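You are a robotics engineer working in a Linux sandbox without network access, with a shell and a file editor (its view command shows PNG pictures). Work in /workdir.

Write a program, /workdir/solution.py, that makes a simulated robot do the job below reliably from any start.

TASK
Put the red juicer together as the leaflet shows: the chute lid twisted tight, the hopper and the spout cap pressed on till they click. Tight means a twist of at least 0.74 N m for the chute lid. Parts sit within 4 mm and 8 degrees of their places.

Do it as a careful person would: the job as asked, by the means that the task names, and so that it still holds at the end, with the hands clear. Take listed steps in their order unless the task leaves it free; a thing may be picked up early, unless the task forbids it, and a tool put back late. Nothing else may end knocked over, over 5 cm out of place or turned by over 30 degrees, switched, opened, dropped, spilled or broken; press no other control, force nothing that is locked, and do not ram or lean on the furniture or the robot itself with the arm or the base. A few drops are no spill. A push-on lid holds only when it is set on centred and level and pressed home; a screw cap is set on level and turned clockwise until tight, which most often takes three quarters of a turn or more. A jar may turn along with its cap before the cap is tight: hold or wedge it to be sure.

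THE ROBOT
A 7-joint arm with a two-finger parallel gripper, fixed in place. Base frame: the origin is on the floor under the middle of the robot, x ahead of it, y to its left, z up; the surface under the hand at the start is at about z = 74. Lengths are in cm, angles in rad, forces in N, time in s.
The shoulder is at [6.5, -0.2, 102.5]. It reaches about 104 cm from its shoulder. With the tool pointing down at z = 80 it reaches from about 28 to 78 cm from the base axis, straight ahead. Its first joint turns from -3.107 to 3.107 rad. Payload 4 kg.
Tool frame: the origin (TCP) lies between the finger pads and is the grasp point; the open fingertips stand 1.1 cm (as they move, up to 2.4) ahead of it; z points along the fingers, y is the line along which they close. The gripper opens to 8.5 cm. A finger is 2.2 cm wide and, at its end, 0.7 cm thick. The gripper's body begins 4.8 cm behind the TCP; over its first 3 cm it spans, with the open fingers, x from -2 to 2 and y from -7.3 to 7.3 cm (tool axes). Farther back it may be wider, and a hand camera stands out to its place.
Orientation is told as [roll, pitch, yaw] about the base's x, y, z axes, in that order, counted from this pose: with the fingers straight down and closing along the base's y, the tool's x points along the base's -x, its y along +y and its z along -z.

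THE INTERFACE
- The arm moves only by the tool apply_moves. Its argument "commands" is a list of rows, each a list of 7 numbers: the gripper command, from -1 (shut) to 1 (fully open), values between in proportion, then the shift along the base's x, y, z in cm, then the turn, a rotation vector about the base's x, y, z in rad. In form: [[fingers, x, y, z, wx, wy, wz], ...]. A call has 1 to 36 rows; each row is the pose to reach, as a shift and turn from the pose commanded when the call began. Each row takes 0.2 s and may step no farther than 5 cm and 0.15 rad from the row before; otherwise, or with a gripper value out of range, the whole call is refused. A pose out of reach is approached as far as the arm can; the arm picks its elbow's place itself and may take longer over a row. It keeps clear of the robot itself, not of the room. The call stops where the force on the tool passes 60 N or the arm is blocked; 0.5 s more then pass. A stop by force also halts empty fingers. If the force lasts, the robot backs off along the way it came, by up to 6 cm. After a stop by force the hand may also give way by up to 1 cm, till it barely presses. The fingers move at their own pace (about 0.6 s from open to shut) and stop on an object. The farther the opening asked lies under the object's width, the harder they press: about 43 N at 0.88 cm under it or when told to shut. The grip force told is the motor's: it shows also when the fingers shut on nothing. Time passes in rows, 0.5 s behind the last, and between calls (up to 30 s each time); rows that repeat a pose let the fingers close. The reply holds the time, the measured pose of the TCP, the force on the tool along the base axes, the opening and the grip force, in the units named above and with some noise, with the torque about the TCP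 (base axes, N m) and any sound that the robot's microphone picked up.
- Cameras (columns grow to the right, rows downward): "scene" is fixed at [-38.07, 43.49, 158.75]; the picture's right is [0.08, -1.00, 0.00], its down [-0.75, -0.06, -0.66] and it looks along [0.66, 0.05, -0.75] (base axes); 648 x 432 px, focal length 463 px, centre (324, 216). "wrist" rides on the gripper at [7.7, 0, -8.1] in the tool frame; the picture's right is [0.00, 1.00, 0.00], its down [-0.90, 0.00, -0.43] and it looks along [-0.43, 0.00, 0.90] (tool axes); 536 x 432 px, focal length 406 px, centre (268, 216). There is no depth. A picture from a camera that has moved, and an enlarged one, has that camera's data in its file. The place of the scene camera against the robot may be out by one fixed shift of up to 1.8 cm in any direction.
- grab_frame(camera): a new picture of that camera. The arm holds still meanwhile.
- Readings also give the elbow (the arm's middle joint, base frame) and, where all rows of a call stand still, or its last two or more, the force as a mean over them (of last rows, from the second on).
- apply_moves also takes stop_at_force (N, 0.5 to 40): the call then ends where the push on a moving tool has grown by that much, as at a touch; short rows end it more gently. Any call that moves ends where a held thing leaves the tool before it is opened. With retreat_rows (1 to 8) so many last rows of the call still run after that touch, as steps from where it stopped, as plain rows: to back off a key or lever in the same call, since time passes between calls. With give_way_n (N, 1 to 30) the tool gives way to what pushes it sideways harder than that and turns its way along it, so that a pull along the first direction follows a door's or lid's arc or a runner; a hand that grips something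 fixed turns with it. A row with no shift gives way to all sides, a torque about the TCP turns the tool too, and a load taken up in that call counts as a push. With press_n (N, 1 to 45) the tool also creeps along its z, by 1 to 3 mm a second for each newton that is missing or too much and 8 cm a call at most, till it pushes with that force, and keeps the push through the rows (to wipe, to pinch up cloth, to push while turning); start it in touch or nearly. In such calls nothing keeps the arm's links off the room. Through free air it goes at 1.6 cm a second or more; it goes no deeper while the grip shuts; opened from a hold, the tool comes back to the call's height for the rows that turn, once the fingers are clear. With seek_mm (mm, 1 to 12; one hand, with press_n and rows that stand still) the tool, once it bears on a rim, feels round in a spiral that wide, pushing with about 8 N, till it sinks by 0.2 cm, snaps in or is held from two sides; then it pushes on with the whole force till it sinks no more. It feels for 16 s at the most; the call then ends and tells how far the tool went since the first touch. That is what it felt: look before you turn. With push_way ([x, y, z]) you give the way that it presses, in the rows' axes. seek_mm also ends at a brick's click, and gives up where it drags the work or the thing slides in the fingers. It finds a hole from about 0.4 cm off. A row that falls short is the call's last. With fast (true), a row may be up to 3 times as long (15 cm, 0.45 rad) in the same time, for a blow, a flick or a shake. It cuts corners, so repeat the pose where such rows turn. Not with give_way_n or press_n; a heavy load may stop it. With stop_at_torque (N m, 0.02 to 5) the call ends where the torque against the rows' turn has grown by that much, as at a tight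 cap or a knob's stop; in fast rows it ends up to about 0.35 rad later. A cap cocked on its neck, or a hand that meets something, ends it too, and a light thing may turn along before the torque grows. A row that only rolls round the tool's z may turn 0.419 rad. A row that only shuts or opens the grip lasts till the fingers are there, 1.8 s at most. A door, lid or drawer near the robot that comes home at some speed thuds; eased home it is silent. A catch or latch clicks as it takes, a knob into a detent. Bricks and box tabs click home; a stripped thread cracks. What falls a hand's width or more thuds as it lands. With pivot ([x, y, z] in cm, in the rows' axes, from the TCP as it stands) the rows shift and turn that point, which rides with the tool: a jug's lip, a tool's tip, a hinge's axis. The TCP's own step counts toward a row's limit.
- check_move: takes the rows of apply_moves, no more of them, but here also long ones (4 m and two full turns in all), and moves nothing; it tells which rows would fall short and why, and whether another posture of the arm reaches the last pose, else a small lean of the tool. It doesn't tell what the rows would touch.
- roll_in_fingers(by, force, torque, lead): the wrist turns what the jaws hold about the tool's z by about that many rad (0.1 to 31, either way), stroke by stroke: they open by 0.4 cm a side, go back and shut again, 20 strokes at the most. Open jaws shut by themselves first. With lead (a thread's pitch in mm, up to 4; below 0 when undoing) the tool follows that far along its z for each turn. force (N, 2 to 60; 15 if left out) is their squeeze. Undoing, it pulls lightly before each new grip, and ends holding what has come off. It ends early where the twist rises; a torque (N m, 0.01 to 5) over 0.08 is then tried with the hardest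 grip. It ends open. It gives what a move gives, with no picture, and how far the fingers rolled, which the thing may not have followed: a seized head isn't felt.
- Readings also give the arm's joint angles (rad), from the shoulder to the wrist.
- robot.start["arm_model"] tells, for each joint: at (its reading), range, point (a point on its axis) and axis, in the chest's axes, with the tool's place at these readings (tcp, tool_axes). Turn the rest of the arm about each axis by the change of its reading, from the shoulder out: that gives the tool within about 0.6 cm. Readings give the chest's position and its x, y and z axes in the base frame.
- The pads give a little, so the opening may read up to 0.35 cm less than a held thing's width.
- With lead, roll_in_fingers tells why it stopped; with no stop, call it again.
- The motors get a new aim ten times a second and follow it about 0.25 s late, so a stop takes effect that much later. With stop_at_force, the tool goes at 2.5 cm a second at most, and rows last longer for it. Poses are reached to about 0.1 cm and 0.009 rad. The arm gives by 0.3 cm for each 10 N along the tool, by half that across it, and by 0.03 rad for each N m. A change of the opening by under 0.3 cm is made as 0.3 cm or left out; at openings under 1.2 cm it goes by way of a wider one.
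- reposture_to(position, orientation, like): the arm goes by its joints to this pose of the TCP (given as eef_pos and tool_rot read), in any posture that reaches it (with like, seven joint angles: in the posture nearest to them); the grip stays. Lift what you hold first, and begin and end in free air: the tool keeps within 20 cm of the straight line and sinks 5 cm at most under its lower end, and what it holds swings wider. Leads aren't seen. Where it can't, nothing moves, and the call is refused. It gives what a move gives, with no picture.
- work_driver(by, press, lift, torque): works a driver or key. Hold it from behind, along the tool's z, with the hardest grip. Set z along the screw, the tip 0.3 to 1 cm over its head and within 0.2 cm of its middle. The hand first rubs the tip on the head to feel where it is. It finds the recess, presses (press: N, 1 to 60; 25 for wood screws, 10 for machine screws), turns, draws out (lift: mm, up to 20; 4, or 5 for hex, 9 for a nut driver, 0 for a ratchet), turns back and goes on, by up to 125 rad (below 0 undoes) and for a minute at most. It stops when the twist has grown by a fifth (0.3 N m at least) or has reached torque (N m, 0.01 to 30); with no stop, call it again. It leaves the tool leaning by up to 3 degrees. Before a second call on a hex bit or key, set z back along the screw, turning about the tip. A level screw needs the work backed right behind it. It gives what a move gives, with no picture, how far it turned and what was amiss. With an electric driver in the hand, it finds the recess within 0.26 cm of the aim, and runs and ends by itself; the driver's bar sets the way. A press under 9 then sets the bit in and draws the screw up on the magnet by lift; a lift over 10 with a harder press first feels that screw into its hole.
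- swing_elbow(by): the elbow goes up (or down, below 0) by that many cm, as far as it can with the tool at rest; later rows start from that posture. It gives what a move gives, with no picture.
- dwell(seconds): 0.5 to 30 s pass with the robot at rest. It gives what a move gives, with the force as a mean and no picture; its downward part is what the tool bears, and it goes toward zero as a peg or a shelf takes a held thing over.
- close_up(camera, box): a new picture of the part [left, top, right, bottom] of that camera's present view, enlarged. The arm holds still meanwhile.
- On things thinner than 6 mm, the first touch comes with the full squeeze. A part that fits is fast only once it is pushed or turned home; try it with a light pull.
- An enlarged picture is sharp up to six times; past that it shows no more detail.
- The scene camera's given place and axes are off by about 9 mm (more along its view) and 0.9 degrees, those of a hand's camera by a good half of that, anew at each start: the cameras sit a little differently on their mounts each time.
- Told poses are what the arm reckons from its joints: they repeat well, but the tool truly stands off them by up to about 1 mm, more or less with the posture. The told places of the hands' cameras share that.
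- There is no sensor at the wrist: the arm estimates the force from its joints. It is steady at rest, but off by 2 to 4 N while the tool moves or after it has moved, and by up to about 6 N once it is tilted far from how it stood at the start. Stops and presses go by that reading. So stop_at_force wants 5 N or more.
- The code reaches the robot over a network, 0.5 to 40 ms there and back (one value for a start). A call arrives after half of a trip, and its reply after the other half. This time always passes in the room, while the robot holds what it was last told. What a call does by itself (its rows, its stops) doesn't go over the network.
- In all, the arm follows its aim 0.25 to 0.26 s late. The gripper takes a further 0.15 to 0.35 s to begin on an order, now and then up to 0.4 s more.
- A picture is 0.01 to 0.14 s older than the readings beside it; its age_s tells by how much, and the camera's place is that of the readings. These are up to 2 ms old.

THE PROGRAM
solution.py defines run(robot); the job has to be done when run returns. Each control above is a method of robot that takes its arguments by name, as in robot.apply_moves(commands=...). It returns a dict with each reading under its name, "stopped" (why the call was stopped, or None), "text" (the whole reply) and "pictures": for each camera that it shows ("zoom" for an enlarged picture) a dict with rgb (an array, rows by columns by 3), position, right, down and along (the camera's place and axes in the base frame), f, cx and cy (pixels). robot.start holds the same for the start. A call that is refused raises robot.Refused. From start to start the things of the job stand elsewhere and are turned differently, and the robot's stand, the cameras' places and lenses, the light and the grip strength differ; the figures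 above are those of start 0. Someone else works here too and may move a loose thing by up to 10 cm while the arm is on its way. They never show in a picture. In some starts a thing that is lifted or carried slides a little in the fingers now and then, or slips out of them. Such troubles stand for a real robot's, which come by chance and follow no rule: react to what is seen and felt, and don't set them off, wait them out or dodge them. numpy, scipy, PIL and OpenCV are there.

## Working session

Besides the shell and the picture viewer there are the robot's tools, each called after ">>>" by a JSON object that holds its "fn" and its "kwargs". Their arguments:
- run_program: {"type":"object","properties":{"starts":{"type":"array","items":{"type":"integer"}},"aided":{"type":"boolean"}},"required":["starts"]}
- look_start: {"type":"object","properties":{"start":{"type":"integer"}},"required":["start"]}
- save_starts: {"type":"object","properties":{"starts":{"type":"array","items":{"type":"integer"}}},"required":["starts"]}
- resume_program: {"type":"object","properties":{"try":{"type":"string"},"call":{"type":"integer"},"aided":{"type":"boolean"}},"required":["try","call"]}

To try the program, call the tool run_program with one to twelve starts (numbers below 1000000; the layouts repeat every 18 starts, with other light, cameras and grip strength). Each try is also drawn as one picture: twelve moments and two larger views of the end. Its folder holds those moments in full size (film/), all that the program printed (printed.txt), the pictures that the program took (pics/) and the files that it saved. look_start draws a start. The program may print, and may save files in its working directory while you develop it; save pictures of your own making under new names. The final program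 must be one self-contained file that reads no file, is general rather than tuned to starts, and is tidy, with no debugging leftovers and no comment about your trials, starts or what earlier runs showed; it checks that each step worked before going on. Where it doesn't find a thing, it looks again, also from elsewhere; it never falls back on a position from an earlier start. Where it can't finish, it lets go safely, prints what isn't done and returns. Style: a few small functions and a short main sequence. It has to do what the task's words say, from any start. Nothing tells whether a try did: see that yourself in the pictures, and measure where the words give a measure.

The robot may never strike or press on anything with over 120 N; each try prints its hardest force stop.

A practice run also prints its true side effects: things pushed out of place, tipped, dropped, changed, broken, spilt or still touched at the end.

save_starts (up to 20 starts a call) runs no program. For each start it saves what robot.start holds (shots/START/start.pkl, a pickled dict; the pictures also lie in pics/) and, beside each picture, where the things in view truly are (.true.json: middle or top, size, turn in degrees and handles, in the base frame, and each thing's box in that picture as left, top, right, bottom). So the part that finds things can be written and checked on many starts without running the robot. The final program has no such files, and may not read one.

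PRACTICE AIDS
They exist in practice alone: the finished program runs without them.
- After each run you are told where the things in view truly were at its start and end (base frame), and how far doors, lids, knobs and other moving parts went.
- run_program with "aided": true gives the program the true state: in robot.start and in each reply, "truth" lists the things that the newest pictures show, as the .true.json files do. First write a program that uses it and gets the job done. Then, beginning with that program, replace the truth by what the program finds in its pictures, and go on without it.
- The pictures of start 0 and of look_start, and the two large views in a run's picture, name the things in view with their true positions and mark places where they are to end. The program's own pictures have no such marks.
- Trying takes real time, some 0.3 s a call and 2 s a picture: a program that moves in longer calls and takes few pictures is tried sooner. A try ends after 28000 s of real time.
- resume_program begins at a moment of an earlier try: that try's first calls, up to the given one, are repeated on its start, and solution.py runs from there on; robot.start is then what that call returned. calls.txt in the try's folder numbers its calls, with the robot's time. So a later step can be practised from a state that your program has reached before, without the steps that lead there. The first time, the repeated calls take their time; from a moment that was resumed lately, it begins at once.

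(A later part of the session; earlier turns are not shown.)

>>> {"fn": "run_program", "kwargs": {"starts": [124,125,126,127,128,129,130,131,132,133,134,135]}}

```text
start 124: the program ran to its end; ended at 509 s after 321 calls; force stops 0; side effects: none; picture: runs/044_start124/film.png
truly, at the start (base frame, cm): motor base middle [28.1, 47.8, 82.2], turned -44.0 degrees; juice beaker middle [27.3, 78.2, 78.8], turned 129.0 degrees; pulp beaker middle [50.3, 52.8, 78.8], turned 69.0 degrees; froth sieve middle [31.0, 65.7, 75.5], turned 114.0 degrees; shaft seal middle [71.3, 45.8, 74.7], turned -112.0 degrees; juicing bowl middle [5.1, 79.7, 77.6], turned 42.0 degrees; wiper cage middle [6.6, 61.1, 76.5], turned -43.0 degrees; cone strainer middle [16.1, 68.8, 76.8], turned -36.0 degrees; screw auger middle [59.3, 41.8, 78.4], turned -147.0 degrees; food pusher middle [48.7, 14.2, 79.6], turned 98.0 degrees; spout cap middle [18.5, 39.5, 75.0], turned -178.0 degrees; chute lid middle [57.9, 24.8, 79.6], turned 43.0 degrees; feed hopper middle [40.0, 24.0, 76.2], turned 133.0 degrees
truly, at the end (base frame, cm): motor base middle [28.1, 47.8, 82.2], turned -44.0 degrees; juice beaker middle [19.7, 56.0, 79.4], turned 45.0 degrees; pulp beaker middle [36.7, 39.7, 79.4], turned 86.0 degrees; froth sieve middle [19.7, 56.1, 84.1], turned 120.0 degrees; juicing bowl middle [28.0, 47.6, 90.1], turned -43.0 degrees; food pusher middle [28.0, 47.7, 102.7], turned 104.0 degrees; spout cap middle [20.5, 54.9, 90.6], turned 145.0 degrees; chute lid middle [28.1, 47.8, 98.1], turned -50.0 degrees; feed hopper middle [28.1, 47.8, 104.7], turned 135.0 degrees
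truly, parts that move: green tray right inner wall turns from 90 (shut) to 0 (open) degrees: -0 at the start, -0 to -0 on the way, -0 at the end; green tray right wall top turns from 90 (shut) to 0 (open) degrees: -0 at the start, -0 to -0 on the way, -0 at the end; green tray right outer wall turns from 90 (shut) to 0 (open) degrees: 0 at the start, 0 to 0 on the way, 0 at the end
The juicer is put together.

start 125: the program ran to its end; ended at 572 s after 350 calls; force stops 0; side effects: none; picture: runs/044_start125/film.png
truly, at the start (base frame, cm): motor base middle [33.0, 32.7, 82.2], turned -45.0 degrees; juice beaker middle [36.5, 52.0, 78.8], turned 179.0 degrees; pulp beaker middle [53.2, 31.5, 78.8], turned 43.0 degrees; froth sieve middle [63.6, 49.3, 75.5], turned -77.0 degrees; shaft seal middle [56.8, -2.6, 74.7], turned -101.0 degrees; juicing bowl middle [6.9, 63.0, 77.6], turned 56.0 degrees; wiper cage middle [17.1, 49.5, 76.5], turned -44.0 degrees; cone strainer middle [45.5, 44.5, 76.8], turned 44.0 degrees; screw auger middle [76.5, 28.6, 78.4], turned -75.0 degrees; food pusher middle [53.6, 6.4, 79.6], turned -52.0 degrees; spout cap middle [32.3, 17.2, 75.0], turned -15.0 degrees; chute lid middle [65.6, 12.5, 79.6], turned 48.0 degrees; feed hopper middle [43.6, 10.5, 76.2], turned -140.0 degrees
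truly, at the end (base frame, cm): motor base middle [38.8, 29.4, 82.2], turned -43.0 degrees; juice beaker middle [30.2, 37.4, 79.4], turned 178.0 degrees; pulp beaker middle [47.4, 21.4, 79.4], turned 37.0 degrees; froth sieve middle [30.2, 37.4, 84.1], turned -102.0 degrees; juicing bowl middle [38.7, 29.2, 90.1], turned -43.0 degrees; food pusher middle [38.9, 29.4, 102.7], turned -53.0 degrees; spout cap middle [31.2, 36.4, 90.6], turned -5.0 degrees; chute lid middle [38.9, 29.3, 98.1], turned -37.0 degrees; feed hopper middle [38.9, 29.3, 104.7], turned -145.0 degrees
truly, parts that move: green tray right inner wall turns from 90 (shut) to 0 (open) degrees: -0 at the start, -0 to -0 on the way, -0 at the end; green tray right wall top turns from 90 (shut) to 0 (open) degrees: -0 at the start, -0 to -0 on the way, -0 at the end; green tray right outer wall turns from 90 (shut) to 0 (open) degrees: 0 at the start, 0 to 0 on the way, 0 at the end
Trying again: the motor base has moved.
The juicer is put together.

start 126: the program ran to its end; ended at 562 s after 334 calls; force stops 0; side effects: none; picture: runs/044_start126/film.png
truly, at the start (base frame, cm): motor base middle [26.0, 39.8, 82.2], turned -45.0 degrees; juice beaker middle [33.7, 56.2, 78.8], turned 15.0 degrees; pulp beaker middle [41.1, 43.9, 78.8], turned 143.0 degrees; froth sieve middle [66.6, 34.0, 75.5], turned 1.0 degrees; juicing bowl middle [-1.1, 67.0, 77.6], turned 46.0 degrees; wiper cage middle [6.6, 54.3, 76.5], turned -40.0 degrees; cone strainer middle [19.6, 67.2, 76.8], turned -54.0 degrees; screw auger middle [52.7, 50.5, 78.4], turned 134.0 degrees; food pusher middle [45.8, 10.6, 79.6], turned -17.0 degrees; spout cap middle [12.7, 38.8, 75.0],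 turned -153.0 degrees; chute lid middle [59.2, 20.0, 79.6], turned -125.0 degrees; feed hopper middle [39.1, 19.0, 76.2], turned 48.0 degrees
truly, at the end (base frame, cm): motor base middle [26.0, 39.8, 82.2], turned -45.0 degrees; juice beaker middle [17.7, 48.2, 79.4], turned 22.0 degrees; pulp beaker middle [34.3, 31.4, 79.4], turned 143.0 degrees; froth sieve middle [17.8, 48.2, 84.1], turned -9.0 degrees; juicing bowl middle [25.9, 39.7, 90.1], turned -45.0 degrees; food pusher middle [26.0, 39.9, 102.7], turned -16.0 degrees; spout cap middle [18.6, 47.2, 90.6], turned -142.0 degrees; chute lid middle [26.0, 39.9, 98.1], turned 148.0 degrees; feed hopper middle [26.0, 39.9, 104.7], turned 50.0 degrees
truly, parts that move: green tray right inner wall turns from 90 (shut) to 0 (open) degrees: -0 at the start, -0 to -0 on the way, -0 at the end; green tray right wall top turns from 90 (shut) to 0 (open) degrees: -0 at the start, -0 to -0 on the way, -0 at the end; green tray right outer wall turns from 90 (shut) to 0 (open) degrees: 0 at the start, 0 to 0 on the way, 0 at the end; green tray right front ear turns from 90 (shut) to 0 (open) degrees: -0 at the start, -0 to -0 on the way, -0 at the end; green tray right back ear turns from 90 (shut) to 0 (open) degrees: 0 at the start, 0 to 0 on the way, 0 at the end
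Trying again: the froth sieve is not where it should be.
The juicer is put together.

start 127: the program ran to its end; ended at 523 s after 327 calls; force stops 0; side effects: none; picture: runs/044_start127/film.png
truly, at the start (base frame, cm): motor base middle [26.4, 46.9, 82.2], turned -46.0 degrees; juice beaker middle [29.3, 65.8, 78.8], turned 81.0 degrees; pulp beaker middle [43.7, 59.2, 78.8], turned 58.0 degrees; froth sieve middle [48.9, 37.0, 75.5], turned -53.0 degrees; shaft seal middle [48.5, 10.8, 74.7], turned -133.0 degrees; juicing bowl middle [0.0, 75.2, 77.6], turned 46.0 degrees; wiper cage middle [4.0, 58.1, 76.5], turned 38.0 degrees; cone strainer middle [16.4, 71.8, 76.8], turned -16.0 degrees; screw auger middle [59.4, 45.7, 78.4], turned 117.0 degrees; food pusher middle [44.8, 16.0, 79.6], turned -129.0 degrees; spout cap middle [8.5, 50.0, 75.0], turned 54.0 degrees; chute lid middle [55.1, 23.5, 79.6], turned 43.0 degrees; feed hopper middle [40.4, 27.5, 76.2], turned 42.0 degrees
truly, at the end (base frame, cm): motor base middle [26.4, 46.9, 82.2], turned -46.0 degrees; juice beaker middle [18.2, 55.4, 79.4], turned 14.0 degrees; pulp beaker middle [34.7, 38.3, 79.4], turned 111.0 degrees; froth sieve middle [18.3, 55.4, 84.1], turned -45.0 degrees; juicing bowl middle [26.3, 46.8, 90.1], turned -45.0 degrees; food pusher middle [26.4, 46.9, 102.7], turned -127.0 degrees; spout cap middle [19.1, 54.3, 90.6], turned 43.0 degrees; chute lid middle [26.4, 47.0, 98.1], turned -44.0 degrees; feed hopper middle [26.4, 47.0, 104.7], turned 39.0 degrees
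truly, parts that move: green tray right inner wall turns from 90 (shut) to 0 (open) degrees: -0 at the start, -0 to -0 on the way, -0 at the end; green tray right wall top turns from 90 (shut) to 0 (open) degrees: -0 at the start, -0 to -0 on the way, -0 at the end; green tray right outer wall turns from 90 (shut) to 0 (open) degrees: 0 at the start, 0 to 0 on the way, 0 at the end
The juicer is put together.

start 128: the program ran to its end; ended at 508 s after 323 calls; force stops 0; side effects: none; picture: runs/044_start128/film.png
truly, at the start (base frame, cm): motor base middle [35.0, 42.4, 82.2], turned -47.0 degrees; juice beaker middle [40.5, 69.2, 78.8], turned -110.0 degrees; pulp beaker middle [53.2, 53.9, 78.8], turned 137.0 degrees; froth sieve middle [58.6, 37.9, 75.5], turned -47.0 degrees; shaft seal middle [54.8, 30.3, 74.7], turned 23.0 degrees; juicing bowl middle [6.0, 69.3, 77.6], turned -118.0 degrees; wiper cage middle [15.8, 56.4, 76.5], turned -44.0 degrees; cone strainer middle [26.0, 67.1, 76.8], turned 43.0 degrees; screw auger middle [80.7, 35.3, 78.4], turned 35.0 degrees; food pusher middle [58.3, 11.7, 79.6], turned 128.0 degrees; spout cap middle [43.5, 55.0, 75.0], turned -72.0 degrees; chute lid middle [72.2, 47.7, 79.6], turned 81.0 degrees; feed hopper middle [49.9, 20.3, 76.2], turned 44.0 degrees
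truly, at the end (base frame, cm): motor base middle [35.0, 42.4, 82.2], turned -47.0 degrees; juice beaker middle [26.8, 51.2, 79.4], turned -174.0 degrees; pulp beaker middle [42.9, 33.8, 79.4], turned 164.0 degrees; froth sieve middle [26.9, 51.1, 84.1], turned -46.0 degrees; juicing bowl middle [34.9, 42.4, 90.1], turned -47.0 degrees; food pusher middle [35.0, 42.5, 102.7], turned 129.0 degrees; spout cap middle [28.0, 50.1, 90.6], turned -45.0 degrees; chute lid middle [35.1, 42.5, 98.1], turned -4.0 degrees; feed hopper middle [35.1, 42.5, 104.7], turned 43.0 degrees
truly, parts that move: green tray right inner wall turns from 90 (shut) to 0 (open) degrees: -0 at the start, -0 to -0 on the way, -0 at the end; green tray right wall top turns from 90 (shut) to 0 (open) degrees: -0 at the start, -0 to -0 on the way, -0 at the end; green tray right outer wall turns from 90 (shut) to 0 (open) degrees: 0 at the start, 0 to 0 on the way, 0 at the end; green tray right front ear turns from 90 (shut) to 0 (open) degrees: -0 at the start, -0 to -0 on the way, -0 at the end
The juicer is put together.

start 129: the program ran to its end; ended at 594 s after 370 calls; force stops 0; side effects: none; picture: runs/044_start129/film.png
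truly, at the start (base frame, cm): motor base middle [26.0, 46.9, 82.2], turned -45.0 degrees; juice beaker middle [29.1, 68.6, 78.8], turned -54.0 degrees; pulp beaker middle [46.1, 48.7, 78.8], turned 178.0 degrees; froth sieve middle [36.4, 57.4, 75.5], turned 78.0 degrees; shaft seal middle [48.9, 10.3, 74.7], turned -76.0 degrees; juicing bowl middle [1.3, 76.2, 77.6], turned 45.0 degrees; wiper cage middle [6.2, 61.0, 76.5], turned -45.0 degrees; cone strainer middle [14.9, 70.6, 76.8], turned -32.0 degrees; screw auger middle [60.7, 40.8, 78.4], turned 139.0 degrees; food pusher middle [45.4, 17.8, 79.6], turned -6.0 degrees; spout cap middle [11.9, 46.7, 75.0], turned -30.0 degrees; chute lid middle [55.7, 24.4, 79.6], turned 47.0 degrees; feed hopper middle [39.2, 27.6, 76.2], turned 49.0 degrees
truly, at the end (base frame, cm): motor base middle [26.0, 46.9, 82.2], turned -45.0 degrees; juice beaker middle [17.6, 55.3, 79.4], turned -121.0 degrees; pulp beaker middle [34.3, 38.7, 79.4], turned 177.0 degrees; froth sieve middle [17.8, 55.2, 84.1], turned 107.0 degrees; juicing bowl middle [25.9, 46.8, 90.1], turned -44.0 degrees; food pusher middle [26.1, 47.0, 102.7], turned -1.0 degrees; spout cap middle [18.6, 54.2, 90.6], turned -81.0 degrees; chute lid middle [26.1, 47.0, 98.1], turned -38.0 degrees; feed hopper middle [26.1, 47.0, 104.7], turned 44.0 degrees
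truly, parts that move: green tray right inner wall turns from 90 (shut) to 0 (open) degrees: -0 at the start, -0 to -0 on the way, -0 at the end; green tray right wall top turns from 90 (shut) to 0 (open) degrees: -0 at the start, -0 to -0 on the way, -0 at the end; green tray right outer wall turns from 90 (shut) to 0 (open) degrees: 0 at the start, 0 to 0 on the way, 0 at the end; green tray right back ear turns from 90 (shut) to 0 (open) degrees: 0 at the start, 0 to 0 on the way, 0 at the end
Trying again: the part has slipped out of the fingers.
The juicer is put together.

start 130: the program ran to its end; ended at 529 s after 351 calls; force stops 0; side effects: none; picture: runs/044_start130/film.png
truly, at the start (base frame, cm): motor base middle [40.5, 33.6, 82.2], turned -44.0 degrees; juice beaker middle [43.8, 53.1, 78.8], turned 20.0 degrees; pulp beaker middle [55.9, 45.0, 78.8], turned -93.0 degrees; froth sieve middle [65.9, 36.7, 75.5], turned 25.0 degrees; shaft seal middle [62.6, -2.7, 74.7], turned -132.0 degrees; juicing bowl middle [18.4, 65.3, 77.6], turned 43.0 degrees; wiper cage middle [19.4, 47.1, 76.5], turned -46.0 degrees; cone strainer middle [32.8, 61.1, 76.8], turned -43.0 degrees; screw auger middle [75.9, 27.6, 78.4], turned 75.0 degrees; food pusher middle [81.7, 18.3, 79.6], turned -108.0 degrees; spout cap middle [39.0, 20.6, 75.0], turned -147.0 degrees; chute lid middle [70.9, 9.7, 79.6], turned 42.0 degrees; feed hopper middle [57.7, 16.5, 76.2], turned -58.0 degrees
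truly, at the end (base frame, cm): motor base middle [40.5, 33.6, 82.2], turned -44.0 degrees; juice beaker middle [32.1, 41.9, 79.4], turned 25.0 degrees; pulp beaker middle [49.0, 25.4, 79.4], turned -94.0 degrees; froth sieve middle [32.1, 41.9, 84.1], turned 18.0 degrees; juicing bowl middle [40.5, 33.5, 90.1], turned -44.0 degrees; food pusher middle [40.5, 33.7, 102.7], turned -103.0 degrees; spout cap middle [33.1, 40.9, 90.6], turned -149.0 degrees; chute lid middle [40.6, 33.7, 98.1], turned -55.0 degrees; feed hopper middle [40.6, 33.7, 104.7], turned -55.0 degrees
truly, parts that move: green tray right inner wall turns from 90 (shut) to 0 (open) degrees: -0 at the start, -0 to -0 on the way, -0 at the end; green tray right wall top turns from 90 (shut) to 0 (open) degrees: -0 at the start, -0 to -0 on the way, -0 at the end; green tray right outer wall turns from 90 (shut) to 0 (open) degrees: 0 at the start, 0 to 0 on the way, 0 at the end; green tray right back ear turns from 90 (shut) to 0 (open) degrees: 0 at the start, 0 to 0 on the way, 0 at the end
The juicer is put together.

start 131: the program ran to its end; ended at 502 s after 324 calls; force stops 0; side effects: none; picture: runs/044_start131/film.png
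truly, at the start (base frame, cm): motor base middle [36.6, 36.3, 82.2], turned -45.0 degrees; juice beaker middle [37.9, 53.6, 78.8], turned -133.0 degrees; pulp beaker middle [64.0, 38.4, 78.8], turned 43.0 degrees; froth sieve middle [58.1, 25.3, 75.5], turned -40.0 degrees; shaft seal middle [61.5, 1.0, 74.7], turned 99.0 degrees; juicing bowl middle [12.0, 64.4, 77.6], turned 45.0 degrees; wiper cage middle [16.7, 49.8, 76.5], turned -47.0 degrees; cone strainer middle [31.5, 63.5, 76.8], turned 20.0 degrees; screw auger middle [48.1, 47.5, 78.4], turned -32.0 degrees; food pusher middle [63.0, 10.9, 79.6], turned -78.0 degrees; spout cap middle [24.1, 34.9, 75.0], turned 26.0 degrees; chute lid middle [79.7, 32.0, 79.6], turned 89.0 degrees; feed hopper middle [48.6, 16.1, 76.2], turned 43.0 degrees
truly, at the end (base frame, cm): motor base middle [36.6, 36.3, 82.2], turned -45.0 degrees; juice beaker middle [28.2, 44.7, 79.4], turned -130.0 degrees; pulp beaker middle [45.0, 27.9, 79.4], turned 84.0 degrees; froth sieve middle [28.1, 44.7, 84.1], turned -34.0 degrees; juicing bowl middle [36.3, 36.1, 90.1], turned -44.0 degrees; food pusher middle [36.5, 36.3, 102.7], turned -79.0 degrees; spout cap middle [29.0, 43.5, 90.6], turned -19.0 degrees; chute lid middle [36.5, 36.3, 98.1], turned 3.0 degrees; feed hopper middle [36.5, 36.3, 104.7], turned 39.0 degrees
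truly, parts that move: green tray right inner wall turns from 90 (shut) to 0 (open) degrees: -0 at the start, -0 to -0 on the way, -0 at the end; green tray right wall top turns from 90 (shut) to 0 (open) degrees: -0 at the start, -0 to -0 on the way, -0 at the end; green tray right outer wall turns from 90 (shut) to 0 (open) degrees: 0 at the start, 0 to 0 on the way, 0 at the end; green tray right front ear turns from 90 (shut) to 0 (open) degrees: -0 at the start, -0 to -0 on the way, -0 at the end
The juicer is put together.

start 132: the program ran to its end; ended at 515 s after 325 calls; force stops 0; side effects: none; picture: runs/044_start132/film.png
truly, at the start (base frame, cm): motor base middle [36.6, 36.3, 82.2], turned -45.0 degrees; juice beaker middle [41.5, 56.1, 78.8], turned 58.0 degrees; pulp beaker middle [54.6, 47.5, 78.8], turned 86.0 degrees; froth sieve middle [72.0, 39.1, 75.5], turned -148.0 degrees; juicing bowl middle [9.7, 63.8, 77.6], turned 42.0 degrees; wiper cage middle [16.3, 49.4, 76.5], turned 134.0 degrees; cone strainer middle [25.9, 58.7, 76.8], turned -114.0 degrees; screw auger middle [80.8, 26.5, 78.4], turned 96.0 degrees; food pusher middle [58.4, 6.6, 79.6], turned -123.0 degrees; spout cap middle [46.6, 42.4, 75.0], turned 130.0 degrees; chute lid middle [69.3, 14.6, 79.6], turned 38.0 degrees; feed hopper middle [50.2, 13.3, 76.2], turned -55.0 degrees
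truly, at the end (base frame, cm): motor base middle [36.6, 36.3, 82.2], turned -45.0 degrees; juice beaker middle [28.3, 44.5, 79.4], turned 58.0 degrees; pulp beaker middle [44.9, 27.9, 79.4], turned 90.0 degrees; froth sieve middle [28.2, 44.5, 84.1], turned -168.0 degrees; juicing bowl middle [36.5, 36.0, 90.1], turned -45.0 degrees; food pusher middle [36.7, 36.2, 102.7], turned -123.0 degrees; spout cap middle [29.2, 43.5, 90.6], turned -166.0 degrees; chute lid middle [36.6, 36.2, 98.1], turned -52.0 degrees; feed hopper middle [36.6, 36.2, 104.7], turned -59.0 degrees
truly, parts that move: green tray right inner wall turns from 90 (shut) to 0 (open) degrees: -0 at the start, -0 to -0 on the way, -0 at the end; green tray right back ear turns from 90 (shut) to 0 (open) degrees: 0 at the start, 0 to 0 on the way, 0 at the end; green tray right wall top turns from 90 (shut) to 0 (open) degrees: -0 at the start, -0 to -0 on the way, -0 at the end; green tray right outer wall turns from 90 (shut) to 0 (open) degrees: 0 at the start, 0 to 0 on the way, 0 at the end; green tray right front ear turns from 90 (shut) to 0 (open) degrees: -0 at the start, -0 to -0 on the way, -0 at the end
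The juicer is put together.

start 133: the program ran to its end; ended at 499 s after 320 calls; force stops 0; side effects: none; picture: runs/044_start133/film.png
truly, at the start (base frame, cm): motor base middle [22.9, 37.7, 82.2], turned -45.0 degrees; juice beaker middle [55.8, 47.0, 78.8], turned -42.0 degrees; pulp beaker middle [38.7, 41.8, 78.8], turned -72.0 degrees; froth sieve middle [42.5, 55.4, 75.5], turned -126.0 degrees; shaft seal middle [44.2, 11.0, 74.7], turned -98.0 degrees; juicing bowl middle [-0.2, 67.9, 77.6], turned 46.0 degrees; wiper cage middle [6.2, 53.9, 76.5], turned -45.0 degrees; cone strainer middle [17.7, 65.2, 76.8], turned 170.0 degrees; screw auger middle [49.1, 29.6, 78.4], turned 106.0 degrees; food pusher middle [68.1, 26.3, 79.6], turned 113.0 degrees; spout cap middle [27.6, 50.7, 75.0], turned 44.0 degrees; chute lid middle [56.8, 15.2, 79.6], turned 40.0 degrees; feed hopper middle [39.4, 20.1, 76.2], turned 34.0 degrees
truly, at the end (base frame, cm): motor base middle [22.9, 37.7, 82.2], turned -45.0 degrees; juice beaker middle [14.5, 45.9, 79.4], turned -49.0 degrees; froth sieve middle [14.5, 45.8, 84.1], turned -122.0 degrees; juicing bowl middle [22.6, 37.4, 90.1], turned -45.0 degrees; food pusher middle [22.8, 37.6, 102.7], turned 108.0 degrees; spout cap middle [15.4, 44.9, 90.6], turned 62.0 degrees; chute lid middle [22.8, 37.6, 98.1], turned -48.0 degrees; feed hopper middle [22.8, 37.6, 104.7], turned 38.0 degrees
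truly, parts that move: green tray right inner wall turns from 90 (shut) to 0 (open) degrees: -0 at the start, -0 to -0 on the way, -0 at the end; green tray right wall top turns from 90 (shut) to 0 (open) degrees: -0 at the start, -0 to -0 on the way, -0 at the end; green tray right front ear turns from 90 (shut) to 0 (open) degrees: -0 at the start, -0 to -0 on the way, -0 at the end; green tray right outer wall turns from 90 (shut) to 0 (open) degrees: 0 at the start, 0 to 0 on the way, 0 at the end
The juicer is put together.

start 134: the program ran to its end; ended at 509 s after 323 calls; force stops 0; side effects: none; picture: runs/044_start134/film.png
truly, at the start (base frame, cm): motor base middle [38.7, 39.2, 82.2], turned -45.0 degrees; juice beaker middle [47.3, 58.4, 78.8], turned 41.0 degrees; pulp beaker middle [60.4, 49.6, 78.8], turned -64.0 degrees; froth sieve middle [64.5, 29.5, 75.5], turned 7.0 degrees; juicing bowl middle [14.4, 67.5, 77.6], turned 40.0 degrees; wiper cage middle [24.5, 57.9, 76.5], turned -45.0 degrees; cone strainer middle [37.3, 68.6, 76.8], turned -21.0 degrees; screw auger middle [75.7, 42.0, 78.4], turned 15.0 degrees; food pusher middle [61.9, 12.7, 79.6], turned -34.0 degrees; spout cap middle [38.5, 24.7, 75.0], turned -170.0 degrees; chute lid middle [74.7, 15.7, 79.6], turned -46.0 degrees; feed hopper middle [53.0, 19.9, 76.2], turned 45.0 degrees
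truly, at the end (base frame, cm): motor base middle [38.7, 39.2, 82.2], turned -45.0 degrees; juice beaker middle [30.2, 47.5, 79.4], turned 7.0 degrees; pulp beaker middle [47.2, 30.9, 79.4], turned -35.0 degrees; froth sieve middle [30.3, 47.4, 84.1], turned 13.0 degrees; juicing bowl middle [38.6, 39.0, 90.1], turned -44.0 degrees; food pusher middle [38.8, 39.1, 102.7], turned -35.0 degrees; spout cap middle [31.3, 46.4, 90.6], turned 168.0 degrees; chute lid middle [38.8, 39.1, 98.1], turned -138.0 degrees; feed hopper middle [38.8, 39.1, 104.7], turned 11.0 degrees
truly, parts that move: green tray right inner wall turns from 90 (shut) to 0 (open) degrees: -0 at the start, -0 to -0 on the way, -0 at the end; green tray right wall top turns from 90 (shut) to 0 (open) degrees: -0 at the start, -0 to -0 on the way, -0 at the end; green tray right back ear turns from 90 (shut) to 0 (open) degrees: 0 at the start, 0 to 0 on the way, 0 at the end; green tray right front ear turns from 90 (shut) to 0 (open) degrees: -0 at the start, -0 to -0 on the way, -0 at the end; green tray right outer wall turns from 90 (shut) to 0 (open) degrees: 0 at the start, 0 to 0 on the way, 0 at the end
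The juicer is put together.

start 135: the program ran to its end; ended at 528 s after 341 calls; force stops 0; side effects: none; picture: runs/044_start135/film.png
truly, at the start (base frame, cm): motor base middle [43.6, 36.3, 82.2], turned -45.0 degrees; juice beaker middle [56.0, 47.1, 78.8], turned -168.0 degrees; pulp beaker middle [60.9, 36.3, 78.8], turned -45.0 degrees; froth sieve middle [75.5, 9.5, 75.5], turned 140.0 degrees; shaft seal middle [69.3, 1.4, 74.7], turned 161.0 degrees; juicing bowl middle [20.5, 66.9, 77.6], turned 43.0 degrees; wiper cage middle [22.8, 50.0, 76.5], turned -47.0 degrees; cone strainer middle [38.8, 62.3, 76.8], turned -44.0 degrees; screw auger middle [68.8, 27.2, 78.4], turned 22.0 degrees; food pusher middle [64.1, 6.9, 79.6], turned -77.0 degrees; spout cap middle [44.6, 20.9, 75.0], turned -1.0 degrees; chute lid middle [74.8, 44.4, 79.6], turned 66.0 degrees; feed hopper middle [57.7, 16.0, 76.2], turned 130.0 degrees
truly, at the end (base frame, cm): motor base middle [43.6, 36.3, 82.2], turned -45.0 degrees; juice beaker middle [35.3, 44.6, 79.4], turned -178.0 degrees; pulp beaker middle [51.8, 27.9, 79.4], turned -43.0 degrees; froth sieve middle [35.2, 44.5, 84.1], turned 142.0 degrees; juicing bowl middle [43.5, 36.0, 90.1], turned -45.0 degrees; food pusher middle [43.6, 36.2, 102.7], turned -76.0 degrees; spout cap middle [36.2, 43.5, 90.6], turned 52.0 degrees; chute lid middle [43.6, 36.2, 98.1], turned -21.0 degrees; feed hopper middle [43.6, 36.2, 104.7], turned 132.0 degrees
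truly, parts that move: green tray right inner wall turns from 90 (shut) to 0 (open) degrees: -0 at the start, -0 to -0 on the way, -0 at the end; green tray right wall top turns from 90 (shut) to 0 (open) degrees: -0 at the start, -0 to -0 on the way, -0 at the end; green tray right outer wall turns from 90 (shut) to 0 (open) degrees: 0 at the start, 0 to 0 on the way, 0 at the end; green tray right front ear turns from 90 (shut) to 0 (open) degrees: -0 at the start, -0 to -0 on the way, -0 at the end
The juicer is put together.
```

View /workdir/runs/044_start133/film.png

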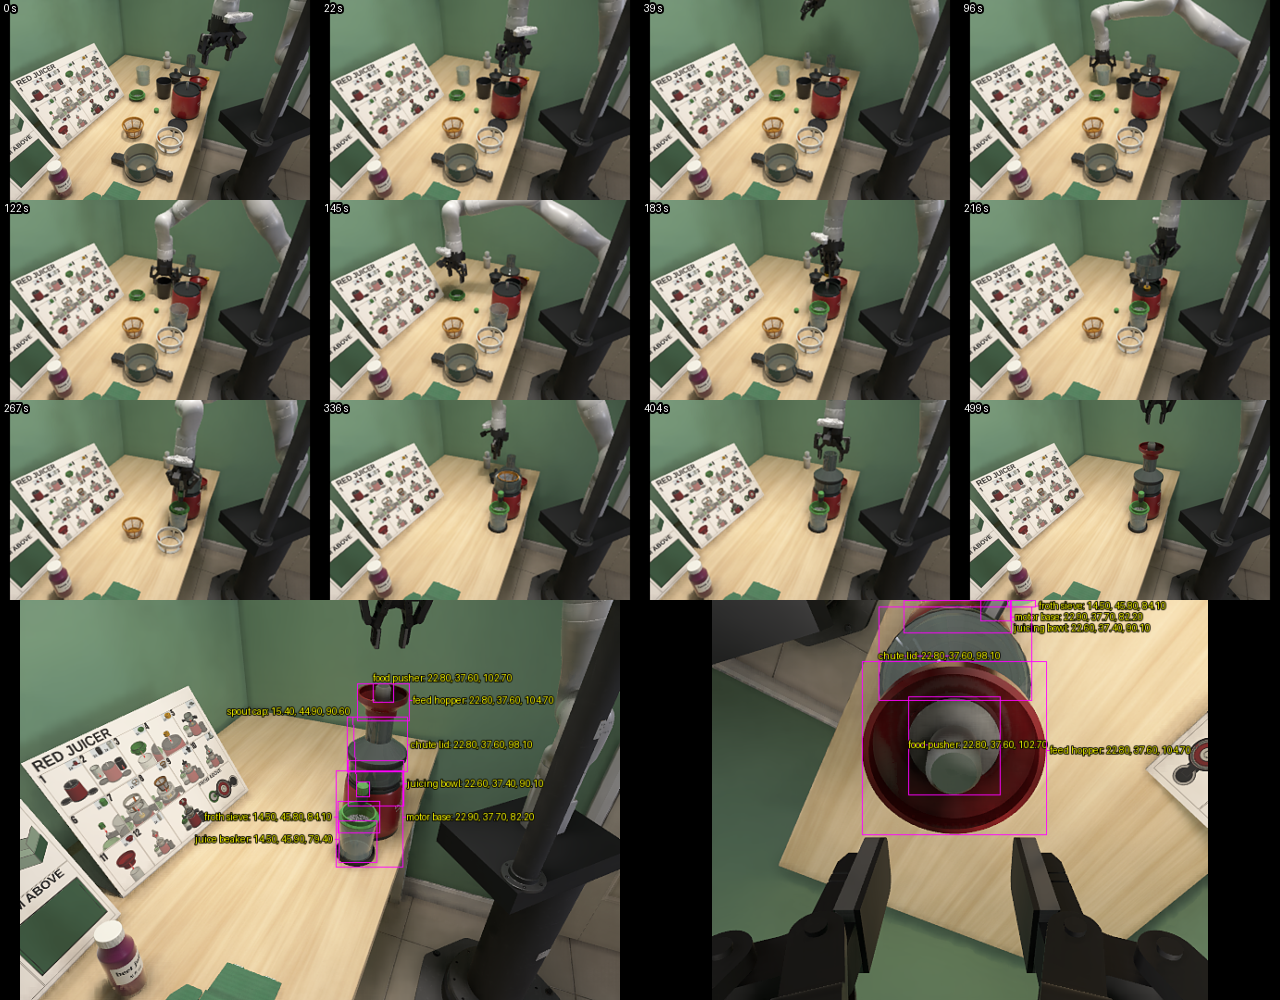

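```bash
cd /workdir && ls runs/044_start133 runs/044_start133/film && ls runs/044_start133/pics | tail -8 && head -c 1500 runs/044_start133/calls.txt && cat runs/044_start133/printed.txt
```

```text
runs/044_start133:
calls.txt
film
film.png
pics
printed.txt
solution.py

runs/044_start133/film:
00_0s.png
01_22s.png
02_39s.png
03_96s.png
04_122s.png
05_145s.png
06_183s.png
07_216s.png
08_267s.png
09_336s.png
10_404s.png
11_499s.png
345_wrist.json
345_wrist.png
350_wrist.json
350_wrist.png
352_wrist.json
352_wrist.png
358_wrist.json
358_wrist.png
1 0.1 s grab_frame
2 2.8 s apply_moves
3 4.3 s apply_moves
4 9.2 s reposture_to
5 10.8 s apply_moves
6 10.8 s grab_frame
7 13.5 s apply_moves
8 14.2 s apply_moves
9 14.9 s apply_moves
10 15.0 s grab_frame
11 16.8 s apply_moves
12 16.8 s grab_frame
13 21.8 s apply_moves
14 22.6 s apply_moves
15 23.3 s apply_moves
16 23.3 s grab_frame
17 27.8 s apply_moves
18 28.5 s apply_moves
19 29.2 s apply_moves
20 29.2 s grab_frame
21 33.6 s apply_moves
22 33.7 s grab_frame
23 37.1 s apply_moves
24 37.1 s grab_frame
25 38.9 s apply_moves
26 39.6 s apply_moves
27 40.4 s apply_moves
28 40.4 s grab_frame
29 42.8 s apply_moves
30 43.5 s apply_moves
31 43.5 s grab_frame
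32 46.1 s apply_moves
33 46.8 s apply_moves
34 47.5 s apply_moves
35 47.6 s grab_frame
36 49.5 s apply_moves
37 50.3 s apply_moves
38 50.3 s grab_frame
39 52.8 s apply_moves
40 53.5 s apply_moves
41 54.3 s apply_moves
42 55.0 s apply_moves
43 55.0 s grab_frame
44 89.5 s apply_moves
45 90.7 s swing_elbow
46 90.7 s grab_frame
47 92.5 s apply_moves
48 93.2 s apply_moves
49 93.2 s grab_frame
50 95.5 s apply_moves
51 97.1 s apply_moves
52 98.2 s apply_moves
53 98.2 s grab_frame
54 103.4 s apply_moves
55 103.5 s grab_frame
56 106.5 s apply_moves
57 108.5 s apply_moves
58 109.9 s apply_moves
59 112.0 s apply_moves
60 112.0 s grab_frame
61 115.3 s apply_moves
62 116.1 s apply_moves
63 116.8 s apply_moves
64 116.8 s grab_frame
65 119.2 s apply_moves
66 119.9 s apply_moves
67 119.9 s grab_frame
68 122.3 s apply_moves
69 123.8 s apply_moveThe juicer is put together.
```

```bash
cd /workdir && python - <<'EOF'
import glob, numpy as np, json
from PIL import Image, ImageDraw
fs = sorted(glob.glob('runs/044_start133/pics/*_wrist.png'))[-20:]
W,H=268,216
im=Image.new('RGB',(W*5,H*4))
for i,f in enumerate(fs):
    p=Image.open(f).convert('RGB').resize((W,H)); ImageDraw.Draw(p).text((3,3),f.split('/')[-1],fill=(255,255,0)); im.paste(p,(i%5*W,i//5*H))
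im.save('v.png')
ends = {
124:((28.1,47.8,-44),(19.7,56.0),(36.7,39.7),(19.7,56.1),(28.0,47.7),(20.5,54.9),(28.1,47.8),(28.1,47.8)),
125:((38.8,29.4,-43),(30.2,37.4),(47.4,21.4),(30.2,37.4),(38.9,29.4),(31.2,36.4),(38.9,29.3),(38.9,29.3)),
126:((26.0,39.8,-45),(17.7,48.2),(34.3,31.4),(17.8,48.2),(26.0,39.9),(18.6,47.2),(26.0,39.9),(26.0,39.9)),
127:((26.4,46.9,-46),(18.2,55.4),(34.7,38.3),(18.3,55.4),(26.4,46.9),(19.1,54.3),(26.4,47.0),(26.4,47.0)),
128:((35.0,42.4,-47),(26.8,51.2),(42.9,33.8),(26.9,51.1),(35.0,42.5),(28.0,50.1),(35.1,42.5),(35.1,42.5)),
129:((26.0,46.9,-45),(17.6,55.3),(34.3,38.7),(17.8,55.2),(26.1,47.0),(18.6,54.2),(26.1,47.0),(26.1,47.0)),
130:((40.5,33.6,-44),(32.1,41.9),(49.0,25.4),(32.1,41.9),(40.5,33.7),(33.1,40.9),(40.6,33.7),(40.6,33.7)),
131:((36.6,36.3,-45),(28.2,44.7),(45.0,27.9),(28.1,44.7),(36.5,36.3),(29.0,43.5),(36.5,36.3),(36.5,36.3)),
132:((36.6,36.3,-45),(28.3,44.5),(44.9,27.9),(28.2,44.5),(36.7,36.2),(29.2,43.5),(36.6,36.2),(36.6,36.2)),
133:((22.9,37.7,-45),(14.5,45.9),(np.nan,np.nan),(14.5,45.8),(22.8,37.6),(15.4,44.9),(22.8,37.6),(22.8,37.6)),
134:((38.7,39.2,-45),(30.2,47.5),(47.2,30.9),(30.3,47.4),(38.8,39.1),(31.3,46.4),(38.8,39.1),(38.8,39.1)),
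135:((43.6,36.3,-45),(35.3,44.6),(51.8,27.9),(35.2,44.5),(43.6,36.2),(36.2,43.5),(43.6,36.2),(43.6,36.2))}
print('juice pulp sieve pusher cap lid hopper (mm off)')
for s,(b,*ps) in ends.items():
    u=np.array([np.cos(np.radians(b[2])),np.sin(np.radians(b[2]))])
    print(s,[round(10*float(np.linalg.norm(np.array(p)-b[:2]-u*x)),1) for p,x in zip(ps,(-11.8,11.8,-11.8,0,-10.4,0,0))])
EOF
cat runs/044_start129/calls.txt | wc -l
```

```text
juice pulp sieve pusher cap lid hopper (mm off)
124 [0.9, 1.5, 1.4, 1.4, 1.7, 0.0, 0.0]
125 [0.6, 0.6, 0.6, 1.0, 0.9, 1.4, 1.4]
126 [0.7, 0.7, 1.5, 1.0, 0.7, 1.0, 1.0]
127 [0.1, 1.5, 1.0, 0.0, 1.1, 1.0, 1.0]
128 [2.3, 1.5, 0.9, 1.0, 1.3, 1.4, 1.4]
129 [0.8, 1.5, 1.5, 1.4, 0.7, 1.4, 1.4]
130 [1.4, 0.1, 1.4, 1.0, 1.1, 1.4, 1.4]
131 [0.8, 0.8, 1.7, 1.0, 2.9, 1.0, 1.0]
132 [1.5, 0.7, 1.5, 1.4, 1.6, 1.0, 1.0]
133 [1.5, nan, 2.5, 1.4, 2.1, 1.4, 1.4]
134 [1.6, 1.6, 1.5, 1.4, 1.6, 1.4, 1.4]
135 [0.6, 1.5, 1.5, 1.0, 1.6, 1.0, 1.0]
370
```

View /workdir/v.png

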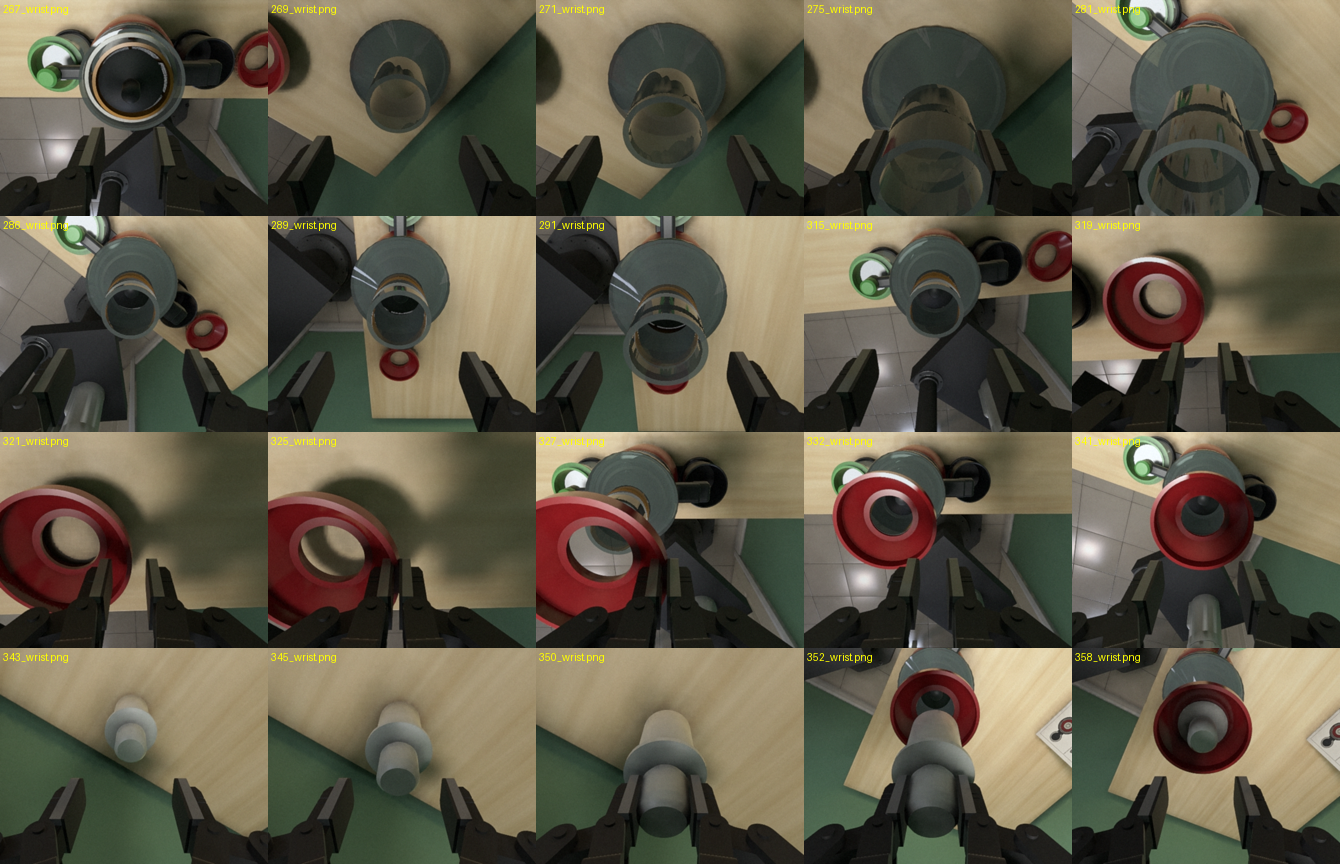

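View /workdir/runs/044_start129/film.png

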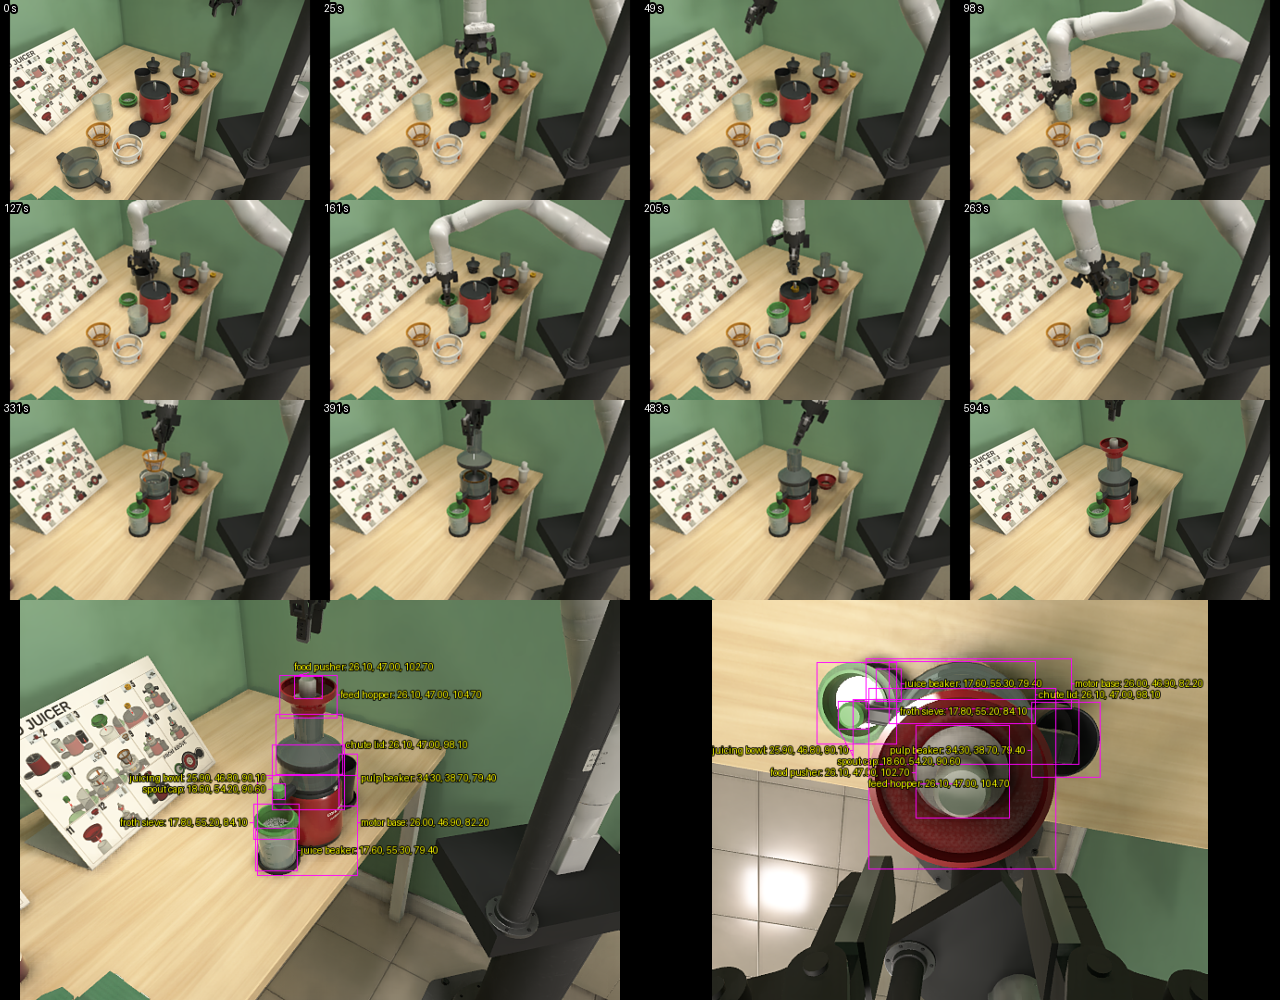

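```bash
cd /workdir && export OMP_NUM_THREADS=1 OPENBLAS_NUM_THREADS=1 && cat t27.py | head -30; python - <<'EOF'
import glob, numpy as np, json
from PIL import Image, ImageDraw
W,H=335,270
im=Image.new('RGB',(W*4,H*3))
for i,s in enumerate(range(124,136)):
    fs = sorted(glob.glob(f'runs/044_start{s}/pics/*_wrist.png'))
    f = fs[-20] if s!=129 else fs[-29]
    p=Image.open(f).convert('RGB').resize((W,H)); ImageDraw.Draw(p).text((3,3),f'{s} '+f.split('/')[-1],fill=(255,255,0)); im.paste(p,(i%4*W,i//4*H))
im.save('v.png')
fs = sorted(glob.glob('runs/044_start129/pics/*_wrist.png'))[-30:-6]
W,H=214,173
im=Image.new('RGB',(W*6,H*4))
for i,f in enumerate(fs):
    p=Image.open(f).convert('RGB').resize((W,H)); ImageDraw.Draw(p).text((3,3),f.split('/')[-1],fill=(255,255,0)); im.paste(p,(i%6*W,i//6*H))
im.save('v2.png')
print(open('runs/044_start133/pics/332_wrist.json').read()[:600])
EOF
```

```text
import pickle,sys,numpy as np
from tools import load
import solution as S
from solution import *
def pics(run,sel):
    L=pickle.load(open(run+'/log.pkl','rb')); out=[]
    import glob; F=[f for f in sorted(glob.glob(run+'/pics/*.png')) if '/000_' not in f]
    for e,f in zip(L,F):
        if sel(e) and e['camera']=='wrist':
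            p=Picture(load(f),e['correction']); p.mask_fingers(e['hand'],e['width']); p.e=e; out.append(p)
    return out
if __name__=='__main__':
  for run,lo in (('runs/039_start9',157),('runs/039_start0',154)):
    P=pics(run,lambda e:e['call']>=lo and 'views_round' in e['tag'])[:16]
    e=P[0].e; J=(juicer_with(e['fitted']),e['at'][BASE]); cap=e['at']['spout cap']; sh=SHAPES['spout cap']
    for p in P:
        o=Outline(p,sh,cap,[J])
        print(p.e['call'],p.shows(cap,[UP])[0],p.shows(cap,[UP],[J])[0],len(o.points),o.whole,'%.2f'%likeness(sh,[p],cap),'%.2f'%(o.strength(cap[None])[0]/(len(o.points)+1) if len(o.points) else 0))
    for n in (5,11,16):
        print(n,[(round(r,2),round(apart(p,cap),2)) for r,p in sorted(candidates(sh,P[:n],[J]),key=first)[::-1][:4]])
{"position": [31.62, 39.42, 125.21], "right": [0.7044, -0.7098, -0.0003], "down": [-0.6414, -0.6365, 0.4283], "along": [-0.3043, -0.3015, -0.9037], "f": 405.8, "cx": 268.0, "cy": 216.0, "age_s": 0.039}
```

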